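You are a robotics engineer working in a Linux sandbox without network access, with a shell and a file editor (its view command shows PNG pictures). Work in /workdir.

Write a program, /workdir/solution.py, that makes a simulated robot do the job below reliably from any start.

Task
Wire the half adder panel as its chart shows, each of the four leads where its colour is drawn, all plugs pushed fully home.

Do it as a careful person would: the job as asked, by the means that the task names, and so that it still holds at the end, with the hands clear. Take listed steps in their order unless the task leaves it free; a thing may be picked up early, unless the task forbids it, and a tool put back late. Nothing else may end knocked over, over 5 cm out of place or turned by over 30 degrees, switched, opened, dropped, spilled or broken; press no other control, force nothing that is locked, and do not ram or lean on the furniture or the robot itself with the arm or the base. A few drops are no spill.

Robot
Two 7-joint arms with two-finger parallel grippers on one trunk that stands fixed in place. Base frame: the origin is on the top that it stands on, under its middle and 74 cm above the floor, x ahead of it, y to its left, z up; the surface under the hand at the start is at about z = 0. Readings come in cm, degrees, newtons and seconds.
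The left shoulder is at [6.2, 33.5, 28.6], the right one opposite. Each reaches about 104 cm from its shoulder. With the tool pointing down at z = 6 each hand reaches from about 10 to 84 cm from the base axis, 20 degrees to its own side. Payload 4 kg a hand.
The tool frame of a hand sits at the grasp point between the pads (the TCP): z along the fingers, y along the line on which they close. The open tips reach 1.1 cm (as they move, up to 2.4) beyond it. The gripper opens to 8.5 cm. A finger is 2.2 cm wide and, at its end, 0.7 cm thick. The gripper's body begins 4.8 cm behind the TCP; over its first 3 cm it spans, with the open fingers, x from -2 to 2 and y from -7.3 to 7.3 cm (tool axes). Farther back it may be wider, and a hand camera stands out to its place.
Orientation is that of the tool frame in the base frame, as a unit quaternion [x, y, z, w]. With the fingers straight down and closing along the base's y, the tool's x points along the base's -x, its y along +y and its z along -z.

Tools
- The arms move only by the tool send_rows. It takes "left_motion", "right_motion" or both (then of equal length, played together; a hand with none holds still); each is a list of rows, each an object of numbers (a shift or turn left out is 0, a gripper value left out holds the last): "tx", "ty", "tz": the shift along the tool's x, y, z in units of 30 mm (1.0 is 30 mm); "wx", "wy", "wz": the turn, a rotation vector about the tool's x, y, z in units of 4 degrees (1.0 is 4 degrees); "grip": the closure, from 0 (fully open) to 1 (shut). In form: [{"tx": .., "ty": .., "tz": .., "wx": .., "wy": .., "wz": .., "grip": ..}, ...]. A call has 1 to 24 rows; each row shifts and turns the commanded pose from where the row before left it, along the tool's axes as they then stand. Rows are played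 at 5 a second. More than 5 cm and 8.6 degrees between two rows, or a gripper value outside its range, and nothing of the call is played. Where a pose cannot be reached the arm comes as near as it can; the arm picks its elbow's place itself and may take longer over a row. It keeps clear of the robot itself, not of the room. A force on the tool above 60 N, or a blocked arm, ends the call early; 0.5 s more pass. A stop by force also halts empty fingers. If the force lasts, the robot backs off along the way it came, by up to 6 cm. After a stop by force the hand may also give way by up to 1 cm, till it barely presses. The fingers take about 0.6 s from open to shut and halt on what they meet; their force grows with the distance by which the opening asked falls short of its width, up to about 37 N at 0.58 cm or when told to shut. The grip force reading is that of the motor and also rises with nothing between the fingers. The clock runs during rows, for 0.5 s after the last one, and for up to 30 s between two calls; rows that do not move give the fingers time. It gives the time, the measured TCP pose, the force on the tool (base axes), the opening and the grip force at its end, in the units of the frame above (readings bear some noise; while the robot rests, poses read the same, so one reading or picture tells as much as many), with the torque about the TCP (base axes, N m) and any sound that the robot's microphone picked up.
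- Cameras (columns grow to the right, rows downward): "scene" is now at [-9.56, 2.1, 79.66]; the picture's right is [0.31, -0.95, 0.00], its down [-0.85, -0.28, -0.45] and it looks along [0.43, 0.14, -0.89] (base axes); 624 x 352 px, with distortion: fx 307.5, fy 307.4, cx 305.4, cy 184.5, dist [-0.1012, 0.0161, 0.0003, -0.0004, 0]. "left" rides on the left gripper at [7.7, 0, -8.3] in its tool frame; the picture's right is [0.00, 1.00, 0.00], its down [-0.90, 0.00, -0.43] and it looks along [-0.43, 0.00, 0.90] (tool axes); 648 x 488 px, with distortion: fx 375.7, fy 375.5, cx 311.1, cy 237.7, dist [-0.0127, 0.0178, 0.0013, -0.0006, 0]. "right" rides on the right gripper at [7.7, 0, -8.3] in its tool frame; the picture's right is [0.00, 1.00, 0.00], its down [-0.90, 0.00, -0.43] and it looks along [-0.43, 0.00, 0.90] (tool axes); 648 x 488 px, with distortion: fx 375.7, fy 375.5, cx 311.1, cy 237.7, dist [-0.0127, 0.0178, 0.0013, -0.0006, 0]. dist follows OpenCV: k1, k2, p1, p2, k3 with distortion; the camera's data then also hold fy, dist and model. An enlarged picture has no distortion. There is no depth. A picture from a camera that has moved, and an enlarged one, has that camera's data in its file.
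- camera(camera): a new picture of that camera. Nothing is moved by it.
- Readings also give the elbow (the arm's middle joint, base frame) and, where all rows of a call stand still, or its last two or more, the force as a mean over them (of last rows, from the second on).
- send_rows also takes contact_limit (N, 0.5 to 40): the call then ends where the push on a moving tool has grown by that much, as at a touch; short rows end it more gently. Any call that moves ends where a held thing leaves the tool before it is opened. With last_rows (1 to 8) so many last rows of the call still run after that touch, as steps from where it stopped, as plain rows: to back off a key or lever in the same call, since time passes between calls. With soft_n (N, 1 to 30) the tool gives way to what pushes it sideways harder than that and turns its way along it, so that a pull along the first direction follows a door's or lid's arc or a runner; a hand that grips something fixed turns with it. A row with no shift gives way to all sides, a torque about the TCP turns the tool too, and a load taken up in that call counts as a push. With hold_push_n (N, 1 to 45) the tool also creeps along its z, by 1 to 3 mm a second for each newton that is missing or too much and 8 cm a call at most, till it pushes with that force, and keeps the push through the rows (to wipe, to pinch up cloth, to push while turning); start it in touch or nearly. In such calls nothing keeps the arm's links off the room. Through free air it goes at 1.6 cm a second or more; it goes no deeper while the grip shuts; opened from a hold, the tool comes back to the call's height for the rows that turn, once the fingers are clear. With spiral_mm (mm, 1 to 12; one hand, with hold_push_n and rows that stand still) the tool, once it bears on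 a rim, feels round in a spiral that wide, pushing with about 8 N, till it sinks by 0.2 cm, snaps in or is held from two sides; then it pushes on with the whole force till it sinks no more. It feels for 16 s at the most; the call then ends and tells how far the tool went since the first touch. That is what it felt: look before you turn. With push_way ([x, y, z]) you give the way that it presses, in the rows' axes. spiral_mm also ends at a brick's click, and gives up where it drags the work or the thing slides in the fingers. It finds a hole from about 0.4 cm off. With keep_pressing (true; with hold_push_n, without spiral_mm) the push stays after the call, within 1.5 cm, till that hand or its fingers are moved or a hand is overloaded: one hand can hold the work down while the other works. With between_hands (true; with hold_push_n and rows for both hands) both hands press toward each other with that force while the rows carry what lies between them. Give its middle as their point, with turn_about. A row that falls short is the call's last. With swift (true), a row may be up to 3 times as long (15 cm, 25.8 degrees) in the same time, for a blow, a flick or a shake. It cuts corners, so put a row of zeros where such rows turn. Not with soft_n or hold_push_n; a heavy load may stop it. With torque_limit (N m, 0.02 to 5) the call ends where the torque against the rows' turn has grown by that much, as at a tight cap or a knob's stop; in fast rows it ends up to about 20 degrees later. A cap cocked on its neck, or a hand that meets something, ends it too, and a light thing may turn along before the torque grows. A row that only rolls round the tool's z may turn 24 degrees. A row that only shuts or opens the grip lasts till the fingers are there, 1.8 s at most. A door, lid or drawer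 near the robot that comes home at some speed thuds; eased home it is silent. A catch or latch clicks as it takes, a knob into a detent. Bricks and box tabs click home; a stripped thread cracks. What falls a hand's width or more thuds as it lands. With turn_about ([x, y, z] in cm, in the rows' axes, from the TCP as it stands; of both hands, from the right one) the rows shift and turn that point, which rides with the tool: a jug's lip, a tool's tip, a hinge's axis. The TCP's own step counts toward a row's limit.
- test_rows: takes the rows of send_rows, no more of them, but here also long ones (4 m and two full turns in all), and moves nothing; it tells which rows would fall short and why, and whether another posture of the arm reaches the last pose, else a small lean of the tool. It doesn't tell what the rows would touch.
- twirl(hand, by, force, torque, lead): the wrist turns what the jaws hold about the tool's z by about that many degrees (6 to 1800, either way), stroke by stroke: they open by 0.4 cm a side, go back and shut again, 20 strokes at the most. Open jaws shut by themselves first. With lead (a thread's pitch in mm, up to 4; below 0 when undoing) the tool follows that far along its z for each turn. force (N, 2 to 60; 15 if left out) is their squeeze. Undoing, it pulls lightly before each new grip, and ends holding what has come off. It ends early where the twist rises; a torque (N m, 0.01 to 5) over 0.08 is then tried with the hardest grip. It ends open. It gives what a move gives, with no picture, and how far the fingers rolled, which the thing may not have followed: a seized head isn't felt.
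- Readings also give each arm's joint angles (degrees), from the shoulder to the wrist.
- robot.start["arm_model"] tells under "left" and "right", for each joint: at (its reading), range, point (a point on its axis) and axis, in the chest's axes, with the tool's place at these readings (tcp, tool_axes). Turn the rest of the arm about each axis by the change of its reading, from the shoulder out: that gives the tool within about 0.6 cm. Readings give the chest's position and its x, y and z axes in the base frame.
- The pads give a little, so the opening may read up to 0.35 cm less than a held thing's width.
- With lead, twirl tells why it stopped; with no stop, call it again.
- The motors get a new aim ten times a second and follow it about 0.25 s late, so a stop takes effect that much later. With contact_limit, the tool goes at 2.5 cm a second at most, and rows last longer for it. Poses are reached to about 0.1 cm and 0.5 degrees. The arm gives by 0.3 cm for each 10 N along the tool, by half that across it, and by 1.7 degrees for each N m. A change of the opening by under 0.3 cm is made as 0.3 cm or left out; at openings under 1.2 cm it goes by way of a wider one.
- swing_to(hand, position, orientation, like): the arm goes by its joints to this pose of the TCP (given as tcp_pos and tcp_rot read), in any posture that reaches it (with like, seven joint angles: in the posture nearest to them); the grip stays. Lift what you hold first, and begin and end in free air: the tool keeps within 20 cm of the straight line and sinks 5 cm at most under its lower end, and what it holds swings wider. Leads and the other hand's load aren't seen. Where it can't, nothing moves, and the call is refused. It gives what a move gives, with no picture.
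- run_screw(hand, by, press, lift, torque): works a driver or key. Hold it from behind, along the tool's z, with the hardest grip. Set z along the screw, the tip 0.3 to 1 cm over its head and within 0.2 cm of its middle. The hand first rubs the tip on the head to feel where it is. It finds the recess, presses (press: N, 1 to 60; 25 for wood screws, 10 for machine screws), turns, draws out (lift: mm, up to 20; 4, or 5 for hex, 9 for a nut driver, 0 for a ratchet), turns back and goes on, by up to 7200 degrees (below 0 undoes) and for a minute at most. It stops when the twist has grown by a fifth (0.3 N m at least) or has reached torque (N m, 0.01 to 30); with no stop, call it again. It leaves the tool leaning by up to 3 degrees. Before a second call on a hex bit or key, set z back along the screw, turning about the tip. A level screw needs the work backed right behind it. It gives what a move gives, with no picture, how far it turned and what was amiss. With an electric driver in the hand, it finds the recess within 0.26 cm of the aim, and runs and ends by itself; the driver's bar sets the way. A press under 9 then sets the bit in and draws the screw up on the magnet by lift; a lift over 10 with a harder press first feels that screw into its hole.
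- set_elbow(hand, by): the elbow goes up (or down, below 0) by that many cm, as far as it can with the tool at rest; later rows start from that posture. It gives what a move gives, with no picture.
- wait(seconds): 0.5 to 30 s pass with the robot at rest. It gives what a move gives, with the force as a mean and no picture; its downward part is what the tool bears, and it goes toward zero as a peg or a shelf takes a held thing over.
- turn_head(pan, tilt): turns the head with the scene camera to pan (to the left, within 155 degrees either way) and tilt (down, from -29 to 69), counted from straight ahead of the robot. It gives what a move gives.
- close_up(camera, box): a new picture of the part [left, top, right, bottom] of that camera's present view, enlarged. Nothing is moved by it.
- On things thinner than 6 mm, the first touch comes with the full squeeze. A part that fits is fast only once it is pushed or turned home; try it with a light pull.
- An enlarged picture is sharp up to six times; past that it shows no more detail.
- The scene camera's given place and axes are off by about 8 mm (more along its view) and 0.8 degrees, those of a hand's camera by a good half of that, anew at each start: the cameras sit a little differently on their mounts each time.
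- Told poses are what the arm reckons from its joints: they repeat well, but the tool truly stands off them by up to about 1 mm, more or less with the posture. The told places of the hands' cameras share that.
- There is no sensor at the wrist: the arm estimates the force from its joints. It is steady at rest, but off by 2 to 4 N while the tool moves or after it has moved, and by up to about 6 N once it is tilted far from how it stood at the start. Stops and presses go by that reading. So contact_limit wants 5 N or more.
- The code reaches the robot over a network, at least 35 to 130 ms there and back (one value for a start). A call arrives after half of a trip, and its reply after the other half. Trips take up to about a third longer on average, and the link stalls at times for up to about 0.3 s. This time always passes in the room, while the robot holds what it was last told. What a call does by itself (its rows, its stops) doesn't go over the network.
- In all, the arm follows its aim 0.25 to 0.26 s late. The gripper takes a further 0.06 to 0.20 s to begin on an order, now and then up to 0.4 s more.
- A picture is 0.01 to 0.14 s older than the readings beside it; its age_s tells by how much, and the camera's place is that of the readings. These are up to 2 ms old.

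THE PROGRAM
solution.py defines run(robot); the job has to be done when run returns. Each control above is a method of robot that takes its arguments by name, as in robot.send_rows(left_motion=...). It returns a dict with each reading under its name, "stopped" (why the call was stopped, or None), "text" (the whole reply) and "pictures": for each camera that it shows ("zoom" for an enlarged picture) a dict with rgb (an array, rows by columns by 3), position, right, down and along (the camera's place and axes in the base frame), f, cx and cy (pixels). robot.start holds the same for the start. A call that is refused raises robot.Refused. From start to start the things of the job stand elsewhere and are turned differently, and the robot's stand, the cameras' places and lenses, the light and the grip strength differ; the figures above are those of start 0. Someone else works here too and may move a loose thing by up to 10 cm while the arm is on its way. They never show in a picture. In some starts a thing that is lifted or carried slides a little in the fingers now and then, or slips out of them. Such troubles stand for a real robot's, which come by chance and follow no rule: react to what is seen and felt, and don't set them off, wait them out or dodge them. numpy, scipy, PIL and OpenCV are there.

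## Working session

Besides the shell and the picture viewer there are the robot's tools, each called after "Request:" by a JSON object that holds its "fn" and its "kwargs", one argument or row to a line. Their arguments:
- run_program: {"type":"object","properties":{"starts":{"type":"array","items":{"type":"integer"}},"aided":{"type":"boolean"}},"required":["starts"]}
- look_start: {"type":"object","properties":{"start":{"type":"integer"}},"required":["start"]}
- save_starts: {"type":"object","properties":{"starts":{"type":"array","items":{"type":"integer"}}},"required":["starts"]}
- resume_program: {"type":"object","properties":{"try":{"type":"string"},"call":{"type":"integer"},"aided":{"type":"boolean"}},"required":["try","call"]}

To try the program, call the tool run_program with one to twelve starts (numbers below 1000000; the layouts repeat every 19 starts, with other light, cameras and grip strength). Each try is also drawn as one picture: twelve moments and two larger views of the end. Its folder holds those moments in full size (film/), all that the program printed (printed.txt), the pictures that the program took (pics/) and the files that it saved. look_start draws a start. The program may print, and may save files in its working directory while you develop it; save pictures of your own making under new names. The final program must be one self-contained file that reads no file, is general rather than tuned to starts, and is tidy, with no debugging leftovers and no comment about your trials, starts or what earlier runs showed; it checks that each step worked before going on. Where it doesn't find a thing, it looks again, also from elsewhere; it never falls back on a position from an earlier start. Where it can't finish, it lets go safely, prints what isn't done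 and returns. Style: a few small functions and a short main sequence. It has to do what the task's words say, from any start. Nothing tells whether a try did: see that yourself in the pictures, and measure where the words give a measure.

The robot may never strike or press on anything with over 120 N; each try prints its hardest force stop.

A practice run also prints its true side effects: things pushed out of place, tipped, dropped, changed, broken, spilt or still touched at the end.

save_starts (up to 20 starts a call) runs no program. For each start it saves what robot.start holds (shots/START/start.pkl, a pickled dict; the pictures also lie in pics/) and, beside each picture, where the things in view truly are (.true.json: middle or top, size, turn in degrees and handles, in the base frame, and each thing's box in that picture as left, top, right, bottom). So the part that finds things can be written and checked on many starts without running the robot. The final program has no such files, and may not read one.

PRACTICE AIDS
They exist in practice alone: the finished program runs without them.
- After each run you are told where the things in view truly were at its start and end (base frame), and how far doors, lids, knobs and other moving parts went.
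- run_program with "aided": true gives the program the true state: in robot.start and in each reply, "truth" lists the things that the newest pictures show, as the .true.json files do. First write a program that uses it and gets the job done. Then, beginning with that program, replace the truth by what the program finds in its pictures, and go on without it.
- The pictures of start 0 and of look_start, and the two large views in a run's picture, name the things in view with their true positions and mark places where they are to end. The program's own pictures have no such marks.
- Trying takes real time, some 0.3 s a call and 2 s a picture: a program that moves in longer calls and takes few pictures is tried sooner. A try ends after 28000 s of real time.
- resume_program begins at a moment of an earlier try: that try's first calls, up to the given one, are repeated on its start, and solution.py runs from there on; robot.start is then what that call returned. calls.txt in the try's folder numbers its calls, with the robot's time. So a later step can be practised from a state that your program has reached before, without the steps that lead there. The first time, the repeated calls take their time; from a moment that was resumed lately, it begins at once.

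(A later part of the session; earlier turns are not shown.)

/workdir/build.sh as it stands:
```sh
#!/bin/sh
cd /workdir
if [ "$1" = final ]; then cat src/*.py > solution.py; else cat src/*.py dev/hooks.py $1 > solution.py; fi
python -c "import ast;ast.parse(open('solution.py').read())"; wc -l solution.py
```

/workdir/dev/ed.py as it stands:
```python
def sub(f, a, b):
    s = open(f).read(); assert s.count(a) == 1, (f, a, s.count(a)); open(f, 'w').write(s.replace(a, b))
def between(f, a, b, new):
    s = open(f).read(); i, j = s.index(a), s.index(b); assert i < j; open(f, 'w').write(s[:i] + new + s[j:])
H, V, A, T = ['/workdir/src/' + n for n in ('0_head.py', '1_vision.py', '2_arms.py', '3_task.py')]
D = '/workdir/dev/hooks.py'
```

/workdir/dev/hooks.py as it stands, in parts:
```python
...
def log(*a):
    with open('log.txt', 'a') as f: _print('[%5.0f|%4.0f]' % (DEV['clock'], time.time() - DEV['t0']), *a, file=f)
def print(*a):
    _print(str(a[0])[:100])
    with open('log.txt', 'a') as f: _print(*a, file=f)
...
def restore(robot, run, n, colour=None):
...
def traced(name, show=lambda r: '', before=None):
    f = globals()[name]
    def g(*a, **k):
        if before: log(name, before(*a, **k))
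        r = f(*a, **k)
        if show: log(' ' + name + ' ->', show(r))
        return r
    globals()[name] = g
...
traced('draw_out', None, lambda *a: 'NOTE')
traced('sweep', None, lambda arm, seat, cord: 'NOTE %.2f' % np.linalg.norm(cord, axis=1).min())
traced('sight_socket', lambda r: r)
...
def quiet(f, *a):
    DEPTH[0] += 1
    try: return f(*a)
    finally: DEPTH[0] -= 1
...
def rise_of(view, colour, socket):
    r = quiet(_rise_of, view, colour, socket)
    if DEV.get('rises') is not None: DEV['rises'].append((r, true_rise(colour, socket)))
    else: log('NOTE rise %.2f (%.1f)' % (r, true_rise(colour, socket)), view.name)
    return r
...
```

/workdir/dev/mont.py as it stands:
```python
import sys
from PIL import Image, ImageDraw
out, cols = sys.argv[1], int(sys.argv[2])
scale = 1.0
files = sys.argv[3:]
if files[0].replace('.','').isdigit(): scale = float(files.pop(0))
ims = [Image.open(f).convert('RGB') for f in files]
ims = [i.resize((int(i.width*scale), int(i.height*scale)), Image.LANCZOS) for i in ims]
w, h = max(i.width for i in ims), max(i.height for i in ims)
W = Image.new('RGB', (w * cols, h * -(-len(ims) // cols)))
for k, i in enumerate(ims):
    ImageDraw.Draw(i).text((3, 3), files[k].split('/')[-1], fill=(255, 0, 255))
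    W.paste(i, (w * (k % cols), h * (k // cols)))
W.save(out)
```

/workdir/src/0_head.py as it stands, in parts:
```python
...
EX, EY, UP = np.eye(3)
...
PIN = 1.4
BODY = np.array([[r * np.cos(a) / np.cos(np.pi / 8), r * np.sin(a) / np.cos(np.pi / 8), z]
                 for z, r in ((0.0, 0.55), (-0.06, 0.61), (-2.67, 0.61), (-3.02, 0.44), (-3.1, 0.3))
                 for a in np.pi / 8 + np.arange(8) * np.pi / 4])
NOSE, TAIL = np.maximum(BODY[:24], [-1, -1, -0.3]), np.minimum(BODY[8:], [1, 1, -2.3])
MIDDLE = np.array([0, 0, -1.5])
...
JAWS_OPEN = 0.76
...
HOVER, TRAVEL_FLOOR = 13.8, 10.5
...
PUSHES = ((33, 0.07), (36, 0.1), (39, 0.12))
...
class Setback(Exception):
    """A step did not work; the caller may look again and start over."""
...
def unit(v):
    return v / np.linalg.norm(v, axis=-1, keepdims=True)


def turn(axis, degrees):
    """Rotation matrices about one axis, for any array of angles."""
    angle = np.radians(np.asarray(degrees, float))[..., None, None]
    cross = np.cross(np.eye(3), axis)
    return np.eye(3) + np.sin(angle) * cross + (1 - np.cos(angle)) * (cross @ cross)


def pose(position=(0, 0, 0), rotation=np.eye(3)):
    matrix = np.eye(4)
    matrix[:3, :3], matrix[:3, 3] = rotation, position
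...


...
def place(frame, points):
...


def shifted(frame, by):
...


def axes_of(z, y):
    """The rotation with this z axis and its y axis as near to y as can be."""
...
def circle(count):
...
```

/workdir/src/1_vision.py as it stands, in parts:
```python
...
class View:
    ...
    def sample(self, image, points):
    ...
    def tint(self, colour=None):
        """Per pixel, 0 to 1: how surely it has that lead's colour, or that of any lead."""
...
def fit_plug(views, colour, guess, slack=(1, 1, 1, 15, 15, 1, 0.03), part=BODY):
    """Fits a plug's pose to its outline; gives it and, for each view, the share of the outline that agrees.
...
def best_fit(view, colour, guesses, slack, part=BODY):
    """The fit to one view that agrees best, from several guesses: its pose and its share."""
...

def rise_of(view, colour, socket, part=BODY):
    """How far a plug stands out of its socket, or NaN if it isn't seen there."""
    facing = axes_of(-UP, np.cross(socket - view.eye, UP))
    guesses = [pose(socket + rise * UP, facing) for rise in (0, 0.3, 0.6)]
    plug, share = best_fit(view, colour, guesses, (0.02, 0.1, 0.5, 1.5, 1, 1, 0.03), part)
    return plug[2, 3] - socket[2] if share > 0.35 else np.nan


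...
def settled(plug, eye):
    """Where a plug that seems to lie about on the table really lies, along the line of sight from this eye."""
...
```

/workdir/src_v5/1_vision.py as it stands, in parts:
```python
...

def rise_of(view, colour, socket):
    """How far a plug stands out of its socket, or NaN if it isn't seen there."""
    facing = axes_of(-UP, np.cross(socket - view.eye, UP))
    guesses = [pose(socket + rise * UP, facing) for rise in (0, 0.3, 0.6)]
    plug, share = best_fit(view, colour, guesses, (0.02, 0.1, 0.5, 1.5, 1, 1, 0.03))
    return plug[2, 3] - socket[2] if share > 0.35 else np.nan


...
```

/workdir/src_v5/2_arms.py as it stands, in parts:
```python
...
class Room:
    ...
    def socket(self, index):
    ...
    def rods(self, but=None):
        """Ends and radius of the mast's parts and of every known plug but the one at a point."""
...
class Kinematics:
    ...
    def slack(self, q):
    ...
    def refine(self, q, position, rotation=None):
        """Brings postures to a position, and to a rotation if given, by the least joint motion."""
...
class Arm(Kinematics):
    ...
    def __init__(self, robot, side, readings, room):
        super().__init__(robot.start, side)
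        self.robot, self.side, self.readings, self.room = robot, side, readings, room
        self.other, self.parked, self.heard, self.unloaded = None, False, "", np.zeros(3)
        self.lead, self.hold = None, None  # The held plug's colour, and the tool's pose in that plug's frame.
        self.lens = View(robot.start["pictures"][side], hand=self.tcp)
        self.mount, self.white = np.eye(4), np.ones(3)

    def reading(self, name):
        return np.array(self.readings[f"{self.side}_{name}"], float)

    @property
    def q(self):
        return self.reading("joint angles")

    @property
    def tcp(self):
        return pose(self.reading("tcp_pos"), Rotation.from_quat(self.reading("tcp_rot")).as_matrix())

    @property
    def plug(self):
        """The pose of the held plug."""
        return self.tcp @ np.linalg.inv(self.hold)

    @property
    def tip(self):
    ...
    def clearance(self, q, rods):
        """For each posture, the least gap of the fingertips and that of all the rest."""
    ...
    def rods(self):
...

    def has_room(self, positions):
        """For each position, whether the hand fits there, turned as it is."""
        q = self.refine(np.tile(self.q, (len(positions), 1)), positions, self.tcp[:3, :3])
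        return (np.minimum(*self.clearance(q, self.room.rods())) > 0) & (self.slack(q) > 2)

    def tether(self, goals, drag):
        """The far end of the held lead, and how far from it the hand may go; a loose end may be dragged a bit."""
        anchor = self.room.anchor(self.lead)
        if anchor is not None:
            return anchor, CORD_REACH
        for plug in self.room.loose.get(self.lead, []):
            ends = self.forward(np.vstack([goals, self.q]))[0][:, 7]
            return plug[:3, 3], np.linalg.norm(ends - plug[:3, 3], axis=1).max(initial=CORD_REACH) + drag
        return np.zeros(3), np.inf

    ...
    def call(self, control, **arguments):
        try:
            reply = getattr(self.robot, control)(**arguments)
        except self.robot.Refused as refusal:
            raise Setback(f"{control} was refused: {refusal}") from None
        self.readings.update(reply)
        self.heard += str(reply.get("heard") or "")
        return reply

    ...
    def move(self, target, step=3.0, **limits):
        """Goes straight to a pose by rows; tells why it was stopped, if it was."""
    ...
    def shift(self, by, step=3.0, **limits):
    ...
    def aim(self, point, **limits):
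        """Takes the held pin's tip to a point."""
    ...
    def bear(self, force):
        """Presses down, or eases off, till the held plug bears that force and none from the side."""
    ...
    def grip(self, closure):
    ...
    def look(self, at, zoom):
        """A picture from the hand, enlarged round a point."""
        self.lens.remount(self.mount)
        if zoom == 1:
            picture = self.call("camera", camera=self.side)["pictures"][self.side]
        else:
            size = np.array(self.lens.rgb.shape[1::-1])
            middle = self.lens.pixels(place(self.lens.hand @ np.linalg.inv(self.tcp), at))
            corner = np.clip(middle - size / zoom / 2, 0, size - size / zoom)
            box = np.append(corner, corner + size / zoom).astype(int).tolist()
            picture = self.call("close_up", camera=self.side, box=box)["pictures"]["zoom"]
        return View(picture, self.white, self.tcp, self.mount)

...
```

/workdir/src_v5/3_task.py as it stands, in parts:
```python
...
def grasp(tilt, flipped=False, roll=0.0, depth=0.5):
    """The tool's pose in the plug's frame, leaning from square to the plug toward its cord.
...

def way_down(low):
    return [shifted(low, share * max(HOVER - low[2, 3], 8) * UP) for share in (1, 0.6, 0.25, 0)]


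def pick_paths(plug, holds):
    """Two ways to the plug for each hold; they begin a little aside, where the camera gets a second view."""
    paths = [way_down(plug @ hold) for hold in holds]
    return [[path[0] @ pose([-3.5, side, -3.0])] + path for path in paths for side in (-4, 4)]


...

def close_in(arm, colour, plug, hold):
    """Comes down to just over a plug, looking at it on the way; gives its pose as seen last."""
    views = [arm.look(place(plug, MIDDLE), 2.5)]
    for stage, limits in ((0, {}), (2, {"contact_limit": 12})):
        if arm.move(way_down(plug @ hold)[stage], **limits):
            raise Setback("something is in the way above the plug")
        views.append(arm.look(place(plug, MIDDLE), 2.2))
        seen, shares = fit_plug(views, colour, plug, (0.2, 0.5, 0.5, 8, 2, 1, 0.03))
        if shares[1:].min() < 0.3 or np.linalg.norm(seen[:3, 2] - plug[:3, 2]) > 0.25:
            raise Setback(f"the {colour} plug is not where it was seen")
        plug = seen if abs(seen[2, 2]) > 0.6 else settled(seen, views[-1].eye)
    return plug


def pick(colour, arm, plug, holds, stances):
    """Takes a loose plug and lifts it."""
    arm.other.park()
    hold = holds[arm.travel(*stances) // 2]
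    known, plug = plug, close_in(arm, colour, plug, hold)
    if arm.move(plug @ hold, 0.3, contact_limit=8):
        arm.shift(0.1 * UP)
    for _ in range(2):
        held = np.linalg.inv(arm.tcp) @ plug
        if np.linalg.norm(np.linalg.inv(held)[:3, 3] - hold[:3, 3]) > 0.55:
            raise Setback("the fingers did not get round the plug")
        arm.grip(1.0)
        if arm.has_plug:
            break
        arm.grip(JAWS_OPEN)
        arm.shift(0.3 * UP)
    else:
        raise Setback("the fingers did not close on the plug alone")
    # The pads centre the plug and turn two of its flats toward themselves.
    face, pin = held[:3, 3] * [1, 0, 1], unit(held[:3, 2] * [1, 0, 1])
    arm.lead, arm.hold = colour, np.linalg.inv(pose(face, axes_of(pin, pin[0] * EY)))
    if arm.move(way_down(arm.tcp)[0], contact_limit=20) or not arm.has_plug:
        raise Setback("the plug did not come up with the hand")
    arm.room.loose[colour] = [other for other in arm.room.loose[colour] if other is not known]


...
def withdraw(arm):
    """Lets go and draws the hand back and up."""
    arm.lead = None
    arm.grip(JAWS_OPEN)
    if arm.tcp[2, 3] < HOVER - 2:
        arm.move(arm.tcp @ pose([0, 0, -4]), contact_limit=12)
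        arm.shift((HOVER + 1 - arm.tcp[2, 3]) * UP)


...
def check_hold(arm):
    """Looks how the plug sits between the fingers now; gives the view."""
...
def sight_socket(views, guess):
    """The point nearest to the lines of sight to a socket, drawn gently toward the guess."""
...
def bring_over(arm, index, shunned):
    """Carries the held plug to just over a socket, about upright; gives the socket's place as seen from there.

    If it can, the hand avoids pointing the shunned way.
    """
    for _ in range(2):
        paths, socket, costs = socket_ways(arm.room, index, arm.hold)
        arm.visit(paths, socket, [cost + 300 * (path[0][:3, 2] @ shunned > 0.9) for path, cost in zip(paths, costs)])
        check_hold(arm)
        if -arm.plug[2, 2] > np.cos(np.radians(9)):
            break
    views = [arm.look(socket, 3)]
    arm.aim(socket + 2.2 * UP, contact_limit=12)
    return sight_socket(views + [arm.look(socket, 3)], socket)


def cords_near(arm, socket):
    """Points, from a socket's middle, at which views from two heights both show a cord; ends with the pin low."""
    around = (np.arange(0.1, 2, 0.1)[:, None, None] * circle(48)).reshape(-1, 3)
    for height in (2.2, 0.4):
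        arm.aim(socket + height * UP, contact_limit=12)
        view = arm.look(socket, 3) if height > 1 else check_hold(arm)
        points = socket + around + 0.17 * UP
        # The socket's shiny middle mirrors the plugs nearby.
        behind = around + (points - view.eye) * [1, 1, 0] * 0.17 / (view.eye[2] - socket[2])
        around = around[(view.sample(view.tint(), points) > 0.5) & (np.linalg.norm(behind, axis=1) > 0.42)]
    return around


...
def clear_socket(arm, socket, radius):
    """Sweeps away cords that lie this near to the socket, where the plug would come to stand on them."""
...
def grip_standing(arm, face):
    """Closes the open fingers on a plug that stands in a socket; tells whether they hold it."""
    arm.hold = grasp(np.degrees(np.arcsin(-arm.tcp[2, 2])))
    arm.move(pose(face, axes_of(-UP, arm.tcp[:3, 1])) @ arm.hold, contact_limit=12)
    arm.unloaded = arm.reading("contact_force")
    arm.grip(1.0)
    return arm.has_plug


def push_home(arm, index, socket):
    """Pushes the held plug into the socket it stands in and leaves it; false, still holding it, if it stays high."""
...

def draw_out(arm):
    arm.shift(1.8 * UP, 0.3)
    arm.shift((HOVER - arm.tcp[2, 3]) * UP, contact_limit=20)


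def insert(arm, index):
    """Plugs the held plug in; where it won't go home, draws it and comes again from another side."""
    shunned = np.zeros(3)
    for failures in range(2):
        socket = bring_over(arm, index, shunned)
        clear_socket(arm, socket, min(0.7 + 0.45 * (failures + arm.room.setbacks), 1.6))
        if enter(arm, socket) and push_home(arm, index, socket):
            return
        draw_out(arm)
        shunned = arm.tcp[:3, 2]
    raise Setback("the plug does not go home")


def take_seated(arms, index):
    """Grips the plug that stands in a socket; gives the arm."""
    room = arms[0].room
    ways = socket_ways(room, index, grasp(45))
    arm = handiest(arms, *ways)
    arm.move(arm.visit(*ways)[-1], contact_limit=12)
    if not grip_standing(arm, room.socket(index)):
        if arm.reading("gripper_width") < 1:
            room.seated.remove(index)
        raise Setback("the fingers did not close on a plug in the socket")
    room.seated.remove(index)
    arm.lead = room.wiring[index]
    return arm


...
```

```bash
cd /workdir; python - <<'EOF'
import sys; sys.path.insert(0,'/workdir/dev')
from ed import *
sub(A,'''self.other, self.parked, self.heard, self.unloaded = None, False, "", np.zeros(3)''','''self.other, self.parked, self.unloaded = None, False, np.zeros(3)''')
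sub(A,'''        self.heard += str(reply.get("heard") or "")
''','')
between(A,"    def has_room(","    def tether(",'''    def has_room(self, targets, but=None):
        """For each of some poses near the present one, whether the arm fits there."""
        targets = np.array(targets)
        q = self.refine(np.tile(self.q, (len(targets), 1)), targets[:, :3, 3], targets[:, :3, :3])
        return (np.minimum(*self.clearance(q, self.room.rods(but))) > 0) & (self.slack(q) > 2)

''')
sub(A,'''    @property
    def has_plug(self):''','''    @property
    def tilt(self):
        """How far the held plug is from standing upright."""
        return np.degrees(np.arccos(np.clip(-self.plug[2, 2], -1, 1)))

    @property
    def has_plug(self):''')
sub(A,'''        """A picture from the hand, enlarged round a point."""
''','''        """A picture from the hand once it has come to rest, enlarged round a point."""
        self.call("wait", seconds=0.5)
''')
between(T,"def way_down(","def pick_paths(",'''def way_down(low):
    """Poses from high above down to this one, with no shift along the line on which the fingers close."""
    up = UP - low[2, 1] * low[:3, 1]
    return [shifted(low, share * max(HOVER - low[2, 3], 8) * up / max(up[2], 0.5)) for share in (1, 0.6, 0.25, 0)]


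''')
between(T,"def close_in(","def pick(",'''def close_in(arm, colour, known, hold):
    """Comes down to just over a plug, following it by sight; gives its pose as seen last."""
    plug, views = known, [arm.look(place(known, MIDDLE), 2.5)]
    for stage in (0, 2, 2, 2):
        if arm.move(way_down(plug @ hold)[stage], contact_limit=12):
            raise Setback("something is in the way above the plug")
        views.append(arm.look(place(plug, MIDDLE), 2.2))
        seen, shares = fit_plug(views, colour, plug, (0.2, 0.5, 0.5, 8, 2, 1, 0.03))
        share = shares[-1]
        if share < 0.5:
            # The hand may have brushed the cord, which swings the plug round.
            views = views[-1:]
            swung = [plug @ pose(MIDDLE, turn(EX, angle)) @ pose(-MIDDLE) for angle in (0, 15, -15, 30, -30)]
            seen, share = best_fit(views[0], colour, swung, (0.02, 0.7, 0.7, 10, 1, 1, 0.03))
        before, plug = plug, seen if abs(seen[2, 2]) > 0.6 else settled(seen, views[-1].eye)
        still = np.abs(place(plug, BODY) - place(before, BODY)).max() < 0.4
        if share < 0.35 or not (still or arm.has_room([shifted(plug @ hold, 0.3 * UP)], known[:3, 3])[0]):
            break
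        if stage and still:
            return plug
    raise Setback(f"the {colour} plug is not where it was seen")


''')
sub(T,'''        arm.move(arm.tcp @ pose([0, 0, -4]), contact_limit=12)
        arm.shift((HOVER + 1 - arm.tcp[2, 3]) * UP)
''','''        arm.move(arm.tcp @ pose([0, 0, -4]), contact_limit=8)
        if arm.shift((HOVER + 1 - arm.tcp[2, 3]) * UP, contact_limit=8):
            # A cord has caught on the hand; wider jaws and another way out let it slip off.
            arm.shift(-1.0 * UP, contact_limit=8)
            arm.grip(0.4)
            arm.move(arm.tcp @ pose([0, 0, -3]), contact_limit=12)
            arm.grip(JAWS_OPEN)
            arm.shift((HOVER + 1 - arm.tcp[2, 3]) * UP, contact_limit=30)
''')
sub(T,"if -arm.plug[2, 2] > np.cos(np.radians(9)):","if arm.tilt < 9:")
between(T,"def cords_near(","def draw_out(",'''def clear_socket(arm, socket):
    """Lowers the pin over a socket, and with it pushes aside any cord that the plug might come to stand on."""
    arm.aim(socket + 0.4 * UP, contact_limit=12)
    view = check_hold(arm)
    beside_pin = place(arm.plug, np.mgrid[0:1, -0.7:0.71:0.1, 0.3:1.85:0.1].T.reshape(-1, 3))
    if np.mean(view.sample(view.tint(), beside_pin) > 0.5) > 0.03:
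        sweep(arm, socket + 0.1 * UP)


def sweep(arm, middle):
    """Strokes outward with the pin on four sides, each as far as there is room."""
    arm.aim(middle, contact_limit=8)
    for way in circle(4) @ axes_of(UP, arm.tcp[:3, 1]).T:
        steps = [shifted(arm.tcp, middle - arm.tip + reach * way) for reach in np.arange(0.5, 3.1, 0.5)]
        reach = 0.5 * np.cumprod(arm.has_room(steps)).sum()
        if reach > 0.9:
            arm.aim(middle + reach * way, contact_limit=8)
            arm.aim(middle, contact_limit=8)


def straighten(arm, socket):
    """Turns the hand to stand the held plug upright, if there is room for that; tells whether it is about upright."""
    upright = axes_of(-UP, arm.tcp[:3, 1])
    if arm.tilt > 3 and arm.has_room([pose(socket, upright) @ arm.hold])[0]:
        arm.move(pose(socket + (PIN + 0.4) * UP, upright) @ arm.hold, contact_limit=12)
    return arm.tilt < 9


def enter(arm, socket):
    """Feels for the hole along the camera's line of sight, where the tip's place is least sure; tells if it went in."""
    ahead = unit(arm.tcp[:3, 2] * [1, 1, 0])
    for offset in (0, 0, 0.17, -0.17, 0.34, -0.34):
        arm.aim(socket + 0.4 * UP, contact_limit=12)
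        check_hold(arm)
        if not straighten(arm, socket):
            break
        for height in (0.3, 0.2):
            arm.aim(socket + height * UP + offset * ahead, contact_limit=12)
        arm.unloaded = arm.reading("contact_force")
        arm.shift(-0.85 * UP, 0.07, contact_limit=11)
        check_hold(arm)
        if arm.tip[2] < socket[2] - 0.24 and arm.tilt < 12:
            arm.shift((arm.tip - place(arm.plug, MIDDLE)) * [1, 1, 0])
            return True
        arm.shift(0.6 * UP)
    return False


def grip_standing(arm, index, face):
    """Closes the open fingers on the plug that stands in a socket."""
    arm.hold = grasp(np.degrees(np.arcsin(-arm.tcp[2, 2])))
    arm.move(pose(face, axes_of(-UP, arm.tcp[:3, 1])) @ arm.hold, contact_limit=12)
    arm.unloaded = arm.reading("contact_force")
    arm.grip(1.0)
    if arm.has_plug or arm.reading("gripper_width") < 1:
        arm.room.seated.remove(index)
    if not arm.has_plug:
        raise Setback("the fingers did not close on a plug in the socket")
    arm.lead = arm.room.wiring[index]


def push_home(arm, index, socket):
    """Pushes the held plug into the socket it stands in and leaves it; false, still holding it, if it stays high."""
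    rise = PIN
    for force, allowance in PUSHES:
        arm.bear(force)
        arm.bear(0)
        arm.grip(JAWS_OPEN)
        arm.room.seated.add(index)
        view = arm.look(socket + 1.5 * UP, 2.2)
        before, rise = rise, np.fmin(*(rise_of(view, arm.lead, socket, part) for part in (BODY, TAIL)))
        # A plug that cords hide is pushed twice and then left to the last inspection.
        if rise < allowance or np.isnan([before, rise]).all():
            withdraw(arm)
            return True
        grip_standing(arm, index, socket + np.nan_to_num(rise) * UP)
        if rise > max(0.15, before - 0.05):
            break
    return False


''')
sub(T,"clear_socket(arm, socket, min(0.7 + 0.45 * (failures + arm.room.setbacks), 1.6))","clear_socket(arm, socket)")
sub(T,"for failures in range(2):","for _ in range(2):")
between(T,"    if not grip_standing(arm, room.socket(index)):","    return arm\n\n\ndef plug_in","    grip_standing(arm, index, room.socket(index))\n")
sub(D,"traced('sweep', None, lambda arm, seat, cord: 'NOTE %.2f' % np.linalg.norm(cord, axis=1).min())","traced('sweep', None, lambda *a: 'NOTE')")
sub(D,"def rise_of(view, colour, socket):\n    r = quiet(_rise_of, view, colour, socket)","def rise_of(view, colour, socket, part=BODY):\n    r = quiet(_rise_of, view, colour, socket, part)")
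sub(D,"else: log('NOTE rise","elif part is TAIL: log('  tail %.2f' % r)\n    else: log('NOTE rise")
EOF
cat > dev/callno.py <<'EOF'
import sys,re,glob
def callno(run,n):
    L=[l.split() for l in open(f'/workdir/runs/{run}/calls.txt') if l[0].isdigit()]
    P=[l for l in L if l[3] in ('camera','close_up')]
    extra=len(P)-len(glob.glob(f'/workdir/runs/{run}/v*.png'))
    return P[n-1+extra], extra
for a in sys.argv[1:]:
    run,n=a.split(':'); print(a,callno(run,int(n)))
EOF
python dev/callno.py 019_start7:41 019_start7:128 019_start7:167 019_start10:75 019_start14:95 019_start14:142 017_start15:55 019_start9:179; head -3 runs/019_start7/calls.txt; grep -h "held v041" runs/019_start7/log.txt
```

```text
019_start7:41 (['126', '215.3', 's', 'close_up'], 2)
019_start7:128 (['501', '784.0', 's', 'close_up'], 2)
019_start7:167 (['660', '1018.3', 's', 'close_up'], 2)
019_start10:75 (['278', '446.4', 's', 'close_up'], 2)
019_start14:95 (['313', '575.8', 's', 'close_up'], 2)
019_start14:142 (['563', '931.2', 's', 'close_up'], 2)
017_start15:55 (['222', '332.0', 's', 'close_up'], 2)
019_start9:179 (['625', '1063.0', 's', 'close_up'], 2)
1 0.1 s camera
2 3.2 s send_rows
3 5.1 s swing_to
[  215| 388]  held v041 c=[38.09 17.32  6.21] yaw=-116.7 tilt=1.7 pitch -1.6 d [0.05 0.01 0.04]  TRUE [38.0, 17.3, 6.2] -45.0 1
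```

```bash
cd /workdir; cat > dev/x_stir.py <<'EOF'


CASES = {215: ('019_start7', 41, 'red'), 784: ('019_start7', 128, 'blue'), 1018: ('019_start7', 167, 'green'), 446: ('019_start10', 75, 'yellow'),
         575: ('019_start14', 95, 'blue'), 931: ('019_start14', 142, 'blue'), 332: ('017_start15', 55, 'red'), 1063: ('019_start9', 179, 'red')}
def run(robot):
    name, n, colour = CASES[min(CASES, key=lambda t: abs(t - robot.start['clock']))]
    arms, arm, room = restore(robot, name, n, colour)
    arm.hold = np.linalg.inv(pose(arm.plug[:3, 3], arm.plug[:3, :3])) @ arm.tcp
    index = int(np.argmin([np.linalg.norm(room.socket(i) - arm.tip) for i in range(8)]))
    socket = room.socket(index)
    socket = sight_socket([arm.look(socket, 3)], socket)
    middle = socket + 0.1 * UP
    arm.aim(middle, contact_limit=8)
    arm.look(socket + UP, 1.8)
    for way in circle(4) @ axes_of(UP, arm.tcp[:3, 1]).T:
        steps = [shifted(arm.tcp, middle - arm.tip + reach * way) for reach in np.arange(0.5, 3.1, 0.5)]
        reach = 0.5 * np.cumprod(arm.has_room(steps)).sum()
        log('stroke', way, reach)
        if reach > 0.9:
            arm.aim(middle + reach * way, contact_limit=8)
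            arm.look(socket + UP, 1.8)
            arm.aim(middle, contact_limit=8)
            arm.look(socket + UP, 1.8)
    print(enter(arm, socket) and push_home(arm, index, socket))
EOF
grep -B12 "held v055" runs/017_start15/log.txt | grep "====\|held"; grep "======" runs/017_start15/log.txt | head -4; ./build.sh dev/x_stir.py
```

```text
[  320| 377]  held v050 c=[38.01 27.25 12.35] yaw=81.9 tilt=0.6 pitch -0.5 d [ 0.02 -0.02  0.13]  TRUE [38.0, 27.2, 12.3] 0.0 0
[  326| 391]  held v054 c=[37.97 27.4   6.23] yaw=82.3 tilt=0.7 pitch -0.6 d [0.   0.02 0.04]  TRUE [37.9, 27.4, 6.2] 0.0 0
[  332| 402]  held v055 c=[38.01 27.37  5.83] yaw=69.2 tilt=0.8 pitch -0.8 d [ 0.   -0.01 -0.03]  TRUE [38.0, 27.3, 5.8] 0.0 1
[   68|  71] plug_in ======== red 4 cpu 17
[  161| 176] plug_in ======== red 0 cpu 29
[  591| 795] plug_in ======== red 0 cpu 70
[  697| 950] plug_in ======== yellow 1 cpu 90
1536 solution.py
```

Request:
{"fn": "resume_program", "kwargs": {
  "try": "019_start7",
  "call": 126,
  "aided": true
}}

```text
start 7: the program ran to its end; ended at 307 s after 94 calls; force stops 0; side effects: none; picture: runs/020_start7/film.png
truly, at the start (base frame, cm): red patch lead middle [44.0, -8.0, 0.3]; red banana plug middle [33.5, -4.9, 0.6], turned -96.0 degrees; red banana plug middle [33.1, -8.9, 0.6], turned -96.0 degrees; yellow patch lead middle [23.3, 25.7, 0.3]; yellow banana plug middle [13.0, 22.3, 0.6], turned -61.0 degrees; yellow banana plug middle [14.9, 18.8, 0.6], turned -61.0 degrees; blue patch lead middle [33.1, 31.4, 0.3]; blue banana plug middle [25.7, 39.4, 0.6], turned -127.0 degrees; blue banana plug middle [23.3, 36.2, 0.6], turned -127.0 degrees; green patch lead middle [24.7, -9.7, 0.3]; green banana plug middle [14.6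, -5.6, 0.6], turned -102.0 degrees; green banana plug middle [13.8, -9.5, 0.6], turned -102.0 degrees; half adder chart middle [62.4, 9.6, 13.3], turned -89.0 degrees; iron core middle [43.5, -29.0, 3.5], turned -85.0 degrees; blue coil middle [27.0, -30.4, 2.3], turned -95.0 degrees; thumb nut middle [35.5, -33.0, 0.8], turned 90.0 degrees
truly, at the end (base frame, cm): red patch lead middle [36.8, 17.3, 7.6]; red banana plug middle [37.9, 8.8, 4.5], turned -149.0 degrees; red banana plug middle [37.9, 17.2, 4.5], turned -45.0 degrees; yellow banana plug middle [13.0, 22.3, 0.6], turned -61.0 degrees; yellow banana plug middle [14.9, 18.8, 0.6], turned -61.0 degrees; blue patch lead middle [33.1, 31.4, 0.3]; blue banana plug middle [25.7, 39.4, 0.6], turned -127.0 degrees; blue banana plug middle [23.3, 36.2, 0.6], turned -127.0 degrees; green patch lead middle [24.7, -9.7, 0.3]; green banana plug middle [14.6, -5.6, 0.6], turned -102.0 degrees; green banana plug middle [13.8, -9.5, 0.6], turned -102.0 degrees; half adder chart middle [62.4, 9.6, 13.3], turned -89.0 degrees
True
```

Request:
{"fn": "resume_program", "kwargs": {
  "try": "019_start10",
  "call": 278,
  "aided": true
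}}

```text
start 10: the program ran to its end; ended at 522 s after 76 calls; force stops 0; side effects: none; picture: runs/021_start10/film.png
truly, at the start (base frame, cm): red patch lead middle [30.2, -3.0, 0.3]; red banana plug middle [19.3, -2.4, 0.6], turned -80.0 degrees; red banana plug middle [20.0, -6.3, 0.6], turned -80.0 degrees; yellow patch lead middle [30.8, 26.7, 0.3]; yellow banana plug middle [20.1, 28.6, 0.6], turned -89.0 degrees; yellow banana plug middle [20.1, 24.6, 0.6], turned -89.0 degrees; blue patch lead middle [40.3, 29.7, 0.4]; blue banana plug middle [29.5, 31.9, 0.6], turned -88.0 degrees; blue banana plug middle [29.6, 26.8, 0.6], turned -87.0 degrees; green patch lead middle [26.8, -11.0, 0.3]; green banana plug middle [16.0, -9.7, 0.6], turned -86.0 degrees; green banana plug middle [16.2, -13.7, 0.6], turned -86.0 degrees; half adder chart middle [59.2, 3.3, 13.3], turned -88.0 degrees; iron core middle [43.5, -29.0, 3.5], turned -85.0 degrees; thumb nut middle [35.5, -33.0, 0.8], turned 90.0 degrees; blue coil middle [27.0, -30.4, 2.3], turned -95.0 degrees
truly, at the end (base frame, cm): red patch lead middle [33.9, 13.8, 6.7]; red banana plug middle [37.8, 17.2, 4.5], turned -15.0 degrees; red banana plug middle [37.9, 8.8, 4.5], turned -151.0 degrees; yellow patch lead middle [34.3, 23.8, 3.6]; yellow banana plug middle [34.7, 17.2, 4.5], turned -89.0 degrees; blue patch lead middle [40.6, 28.9, 0.3]; blue banana plug middle [29.5, 31.9, 0.6], turned -88.0 degrees; blue banana plug middle [30.6, 23.4, 0.6], turned -77.0 degrees; green patch lead middle [26.8, -11.0, 0.3]; green banana plug middle [16.0, -9.7, 0.6], turned -86.0 degrees; green banana plug middle [16.2, -13.7, 0.6], turned -86.0 degrees; half adder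 chart middle [59.2, 3.3, 13.3], turned -88.0 degrees
True
```

Request:
{"fn": "resume_program", "kwargs": {
  "try": "019_start7",
  "call": 501,
  "aided": true
}}

```text
start 7: the program ran to its end; ended at 857 s after 78 calls; force stops 0; side effects: none; picture: runs/022_start7/film.png
truly, at the start (base frame, cm): red patch lead middle [44.0, -8.0, 0.3]; red banana plug middle [33.5, -4.9, 0.6], turned -96.0 degrees; red banana plug middle [33.1, -8.9, 0.6], turned -96.0 degrees; yellow patch lead middle [23.3, 25.7, 0.3]; yellow banana plug middle [13.0, 22.3, 0.6], turned -61.0 degrees; yellow banana plug middle [14.9, 18.8, 0.6], turned -61.0 degrees; blue patch lead middle [33.1, 31.4, 0.3]; blue banana plug middle [25.7, 39.4, 0.6], turned -127.0 degrees; blue banana plug middle [23.3, 36.2, 0.6], turned -127.0 degrees; green patch lead middle [24.7, -9.7, 0.3]; green banana plug middle [14.6, -5.6, 0.6], turned -102.0 degrees; green banana plug middle [13.8, -9.5, 0.6], turned -102.0 degrees; half adder chart middle [62.4, 9.6, 13.3], turned -89.0 degrees; iron core middle [43.5, -29.0, 3.5], turned -85.0 degrees; blue coil middle [27.0, -30.4, 2.3], turned -95.0 degrees; thumb nut middle [35.5, -33.0, 0.8], turned 90.0 degrees
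truly, at the end (base frame, cm): red patch lead middle [42.3, 16.5, 4.0]; yellow patch lead middle [29.9, 14.9, 5.1]; yellow banana plug middle [17.2, 21.0, 1.0], turned -121.0 degrees; yellow banana plug middle [34.7, 17.2, 4.5], turned 120.0 degrees; blue patch lead middle [27.2, 12.9, 6.9]; blue banana plug middle [30.3, 17.2, 4.5], turned 61.0 degrees; green patch lead middle [24.7, -9.7, 0.3]; green banana plug middle [14.6, -5.6, 0.6], turned -102.0 degrees; green banana plug middle [13.8, -9.5, 0.6], turned -102.0 degrees; half adder chart middle [62.4, 9.6, 13.3], turned -89.0 degrees
True
```

```bash
cd /workdir; for r in 020_start7 021_start10 022_start7; do cut -c1-150 runs/$r/log.txt; echo; done; F=""; for r in 020_start7 021_start10 022_start7; do for n in 004 005 006 007 008 009 010 011 012; do F="$F runs/$r/v$n.png"; done; done; python dev/mont.py pics/m.png 9 0.34 $F
```

```text
[  218| 174]  held v001 c=[38.03 17.34  6.28] yaw=-109.2 tilt=1.4 pitch -1.4 d [0.03 0.11 0.2 ]  TRUE [38.0, 17.3, 6.2] -45.0 1
[  219| 177]  held v002 c=[38.02 17.35  6.28] yaw=-95.2 tilt=2.4 pitch -2.4 d [0.03 0.   0.  ]  TRUE [38.0, 17.3, 6.2] -45.0 1
[  221| 179]  sight_socket -> [38.12 17.28  3.4 ]
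[  223| 182] stroke [ 1. -0.  0.] 3.0
[  228| 193] stroke [0. 1. 0.] 3.0
[  234| 207] stroke [-1.  0.  0.] 3.0
[  240| 226] stroke [-0. -1.  0.] 3.0
[  248| 242]  held v013 c=[38.22 17.2   6.28] yaw=-98.5 tilt=2.5 pitch -2.5 d [ 0.   -0.05 -0.  ]  TRUE [38.1, 17.2, 6.2] -45.0 1
[  254| 254]  held v014 c=[38.06 17.25  5.49] yaw=-95.9 tilt=2.3 pitch -2.3 d [-0.    0.01 -0.01]  TRUE [38.0, 17.2, 5.4] -45.0 2
[  256| 255]  entered True [-0.16 -0.02 -0.41] F [-1.6 -1.   5.1]
[  267| 273]   TEXT heard: snap snap
[  267| 273]  bear 33 n 12 F [-0.9  2.8 21.5] tcp [36.1  17.13  6.28]
[  276| 291] NOTE rise 0.11 (0.0) v015
[  276| 291]   tail 0.10
[  278| 294]  grip 1.23 22.9 F [ 1.2 -0.4  1.1] tcp [36.16 17.26  6.56]
[  290| 311]  bear 36 n 12 F [-1.9 -1.6 33.3] tcp [36.21 17.14  5.92]
[  301| 330] NOTE rise 0.10 (0.0) v016
[  301| 330]   tail 0.09
[  301| 330]  release c=[38.04 17.16  3.99] yaw=154.9 tilt=0.4 F [1.6 2.  3.1]
[  307| 336]  withdrawn F [ 1.9  0.2 -2.1]
True

[  448| 494]  held v001 c=[34.63 17.13  6.28] yaw=-87.2 tilt=2.7 pitch -2.7 d [ 0.2  -0.02  0.05]  TRUE [34.5, 17.2, 6.3] -90.0 1
[  450| 497]  held v002 c=[34.61 17.14  6.27] yaw=-83.4 tilt=3.6 pitch -3.6 d [0.03 0.01 0.01]  TRUE [34.5, 17.2, 6.3] -90.0 1
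[  452| 499]  sight_socket -> [34.58 17.16  3.39]
[  454| 503] stroke [1. 0. 0.] 3.0
[  456| 507]   STOP right send_rows stopped in row 2 (right hand): the force on the tool changed by as much as was asked; the commanded pose now lies 
[  459| 516] stroke [0. 1. 0.] 3.0
[  465| 532] stroke [-1.  0.  0.] 3.0
[  471| 549] stroke [-0. -1.  0.] 3.0
[  478| 566]  held v013 c=[34.72 17.12  6.28] yaw=-81.6 tilt=3.5 pitch -3.5 d [-0.   -0.05 -0.02]  TRUE [34.6, 17.2, 6.3] -90.0 1
[  485| 580]  held v014 c=[34.63 17.21  5.81] yaw=65.1 tilt=0.5 pitch 0.4 d [ 0.    0.1  -0.34]  TRUE [34.5, 17.2, 5.5] -90.0 3
[  489| 593]  held v015 c=[34.65 17.17  6.28] yaw=-14.7 tilt=0.2 pitch -0.1 d [-0.  0. -0.]  TRUE [34.6, 17.1, 6.0] -90.0 3
[  495| 612]  held v016 c=[34.65 17.22  5.58] yaw=32.9 tilt=0.3 pitch 0.2 d [ 0.   -0.03 -0.11]  TRUE [34.6, 17.2, 5.2] -90.0 3
[  496| 615]  entered True [ 0.07  0.05 -0.3 ] F [-0.6 -1.8  5.4]
[  500| 622]   TEXT heard: snap snap
[  505| 632]  bear 33 n 9 F [-1.6 -0.4 29.9] tcp [32.65 17.14  6.04]
[  515| 653] NOTE rise 0.02 (0.0) v017
[  515| 653]   tail 0.03
[  515| 653]  release c=[34.86 17.2   4.88] yaw=114.6 tilt=0.6 F [-2.  -2.   3.2]
[  522| 669]  withdrawn F [-1.5 -1.7  0.5]
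True

[  780| 574]  held v001 c=[30.35 17.32  6.02] yaw=66.7 tilt=0.2 pitch 0.0 d [-0.    0.02  0.26]  TRUE [30.4, 17.3, 6.7] 62.0 2
[  782| 577]  held v002 c=[30.35 17.31  6.02] yaw=66.7 tilt=0.2 pitch 0.0 d [0. 0. 0.]  TRUE [30.4, 17.3, 6.7] 62.0 2
[  784| 579]  sight_socket -> [30.29 17.33  3.4 ]
[  786| 581] stroke [0.5  0.87 0.  ] 3.0
[  791| 592] stroke [-0.87  0.5   0.  ] 3.0
[  797| 603] stroke [-0.5  -0.87  0.  ] 3.0
[  803| 613] stroke [ 0.87 -0.5   0.  ] 3.0
[  810| 627]  held v013 c=[30.27 17.32  6.27] yaw=66.7 tilt=0.2 pitch 0.0 d [0. 0. 0.]  TRUE [30.3, 17.3, 6.9] 61.0 2
[  817| 639]  held v014 c=[30.26 17.32  5.26] yaw=13.2 tilt=0.1 pitch -0.1 d [0. 0. 0.]  TRUE [30.3, 17.3, 5.9] 61.0 1
[  818| 642]  entered True [-0.03 -0.02 -0.64] F [-1.8 -2.1  4. ]
[  824| 654]   TEXT heard: snap snap
[  827| 661]  bear 33 n 9 F [-1.  -2.2 31.5] tcp [29.33 15.63  6.04]
[  836| 677] NOTE rise 0.26 (0.1) v015
[  836| 677]   tail 0.11
[  838| 683]  grip 1.23 22.5 F [ 1.1  0.8 -0.6] tcp [29.37 15.47  6.37]
[  843| 693]  bear 36 n 5 F [-1.9 -3.1 33.9] tcp [29.32 15.51  6.04]
[  851| 711] NOTE rise 0.05 (0.0) v016
[  851| 711]   tail 0.03
[  851| 711]  release c=[30.22 17.1   4.04] yaw=-93.2 tilt=0.7 F [ 1.4 -1.  -0.6]
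[  857| 718]  withdrawn F [ 0.3  0.2 -1.5]
True
```

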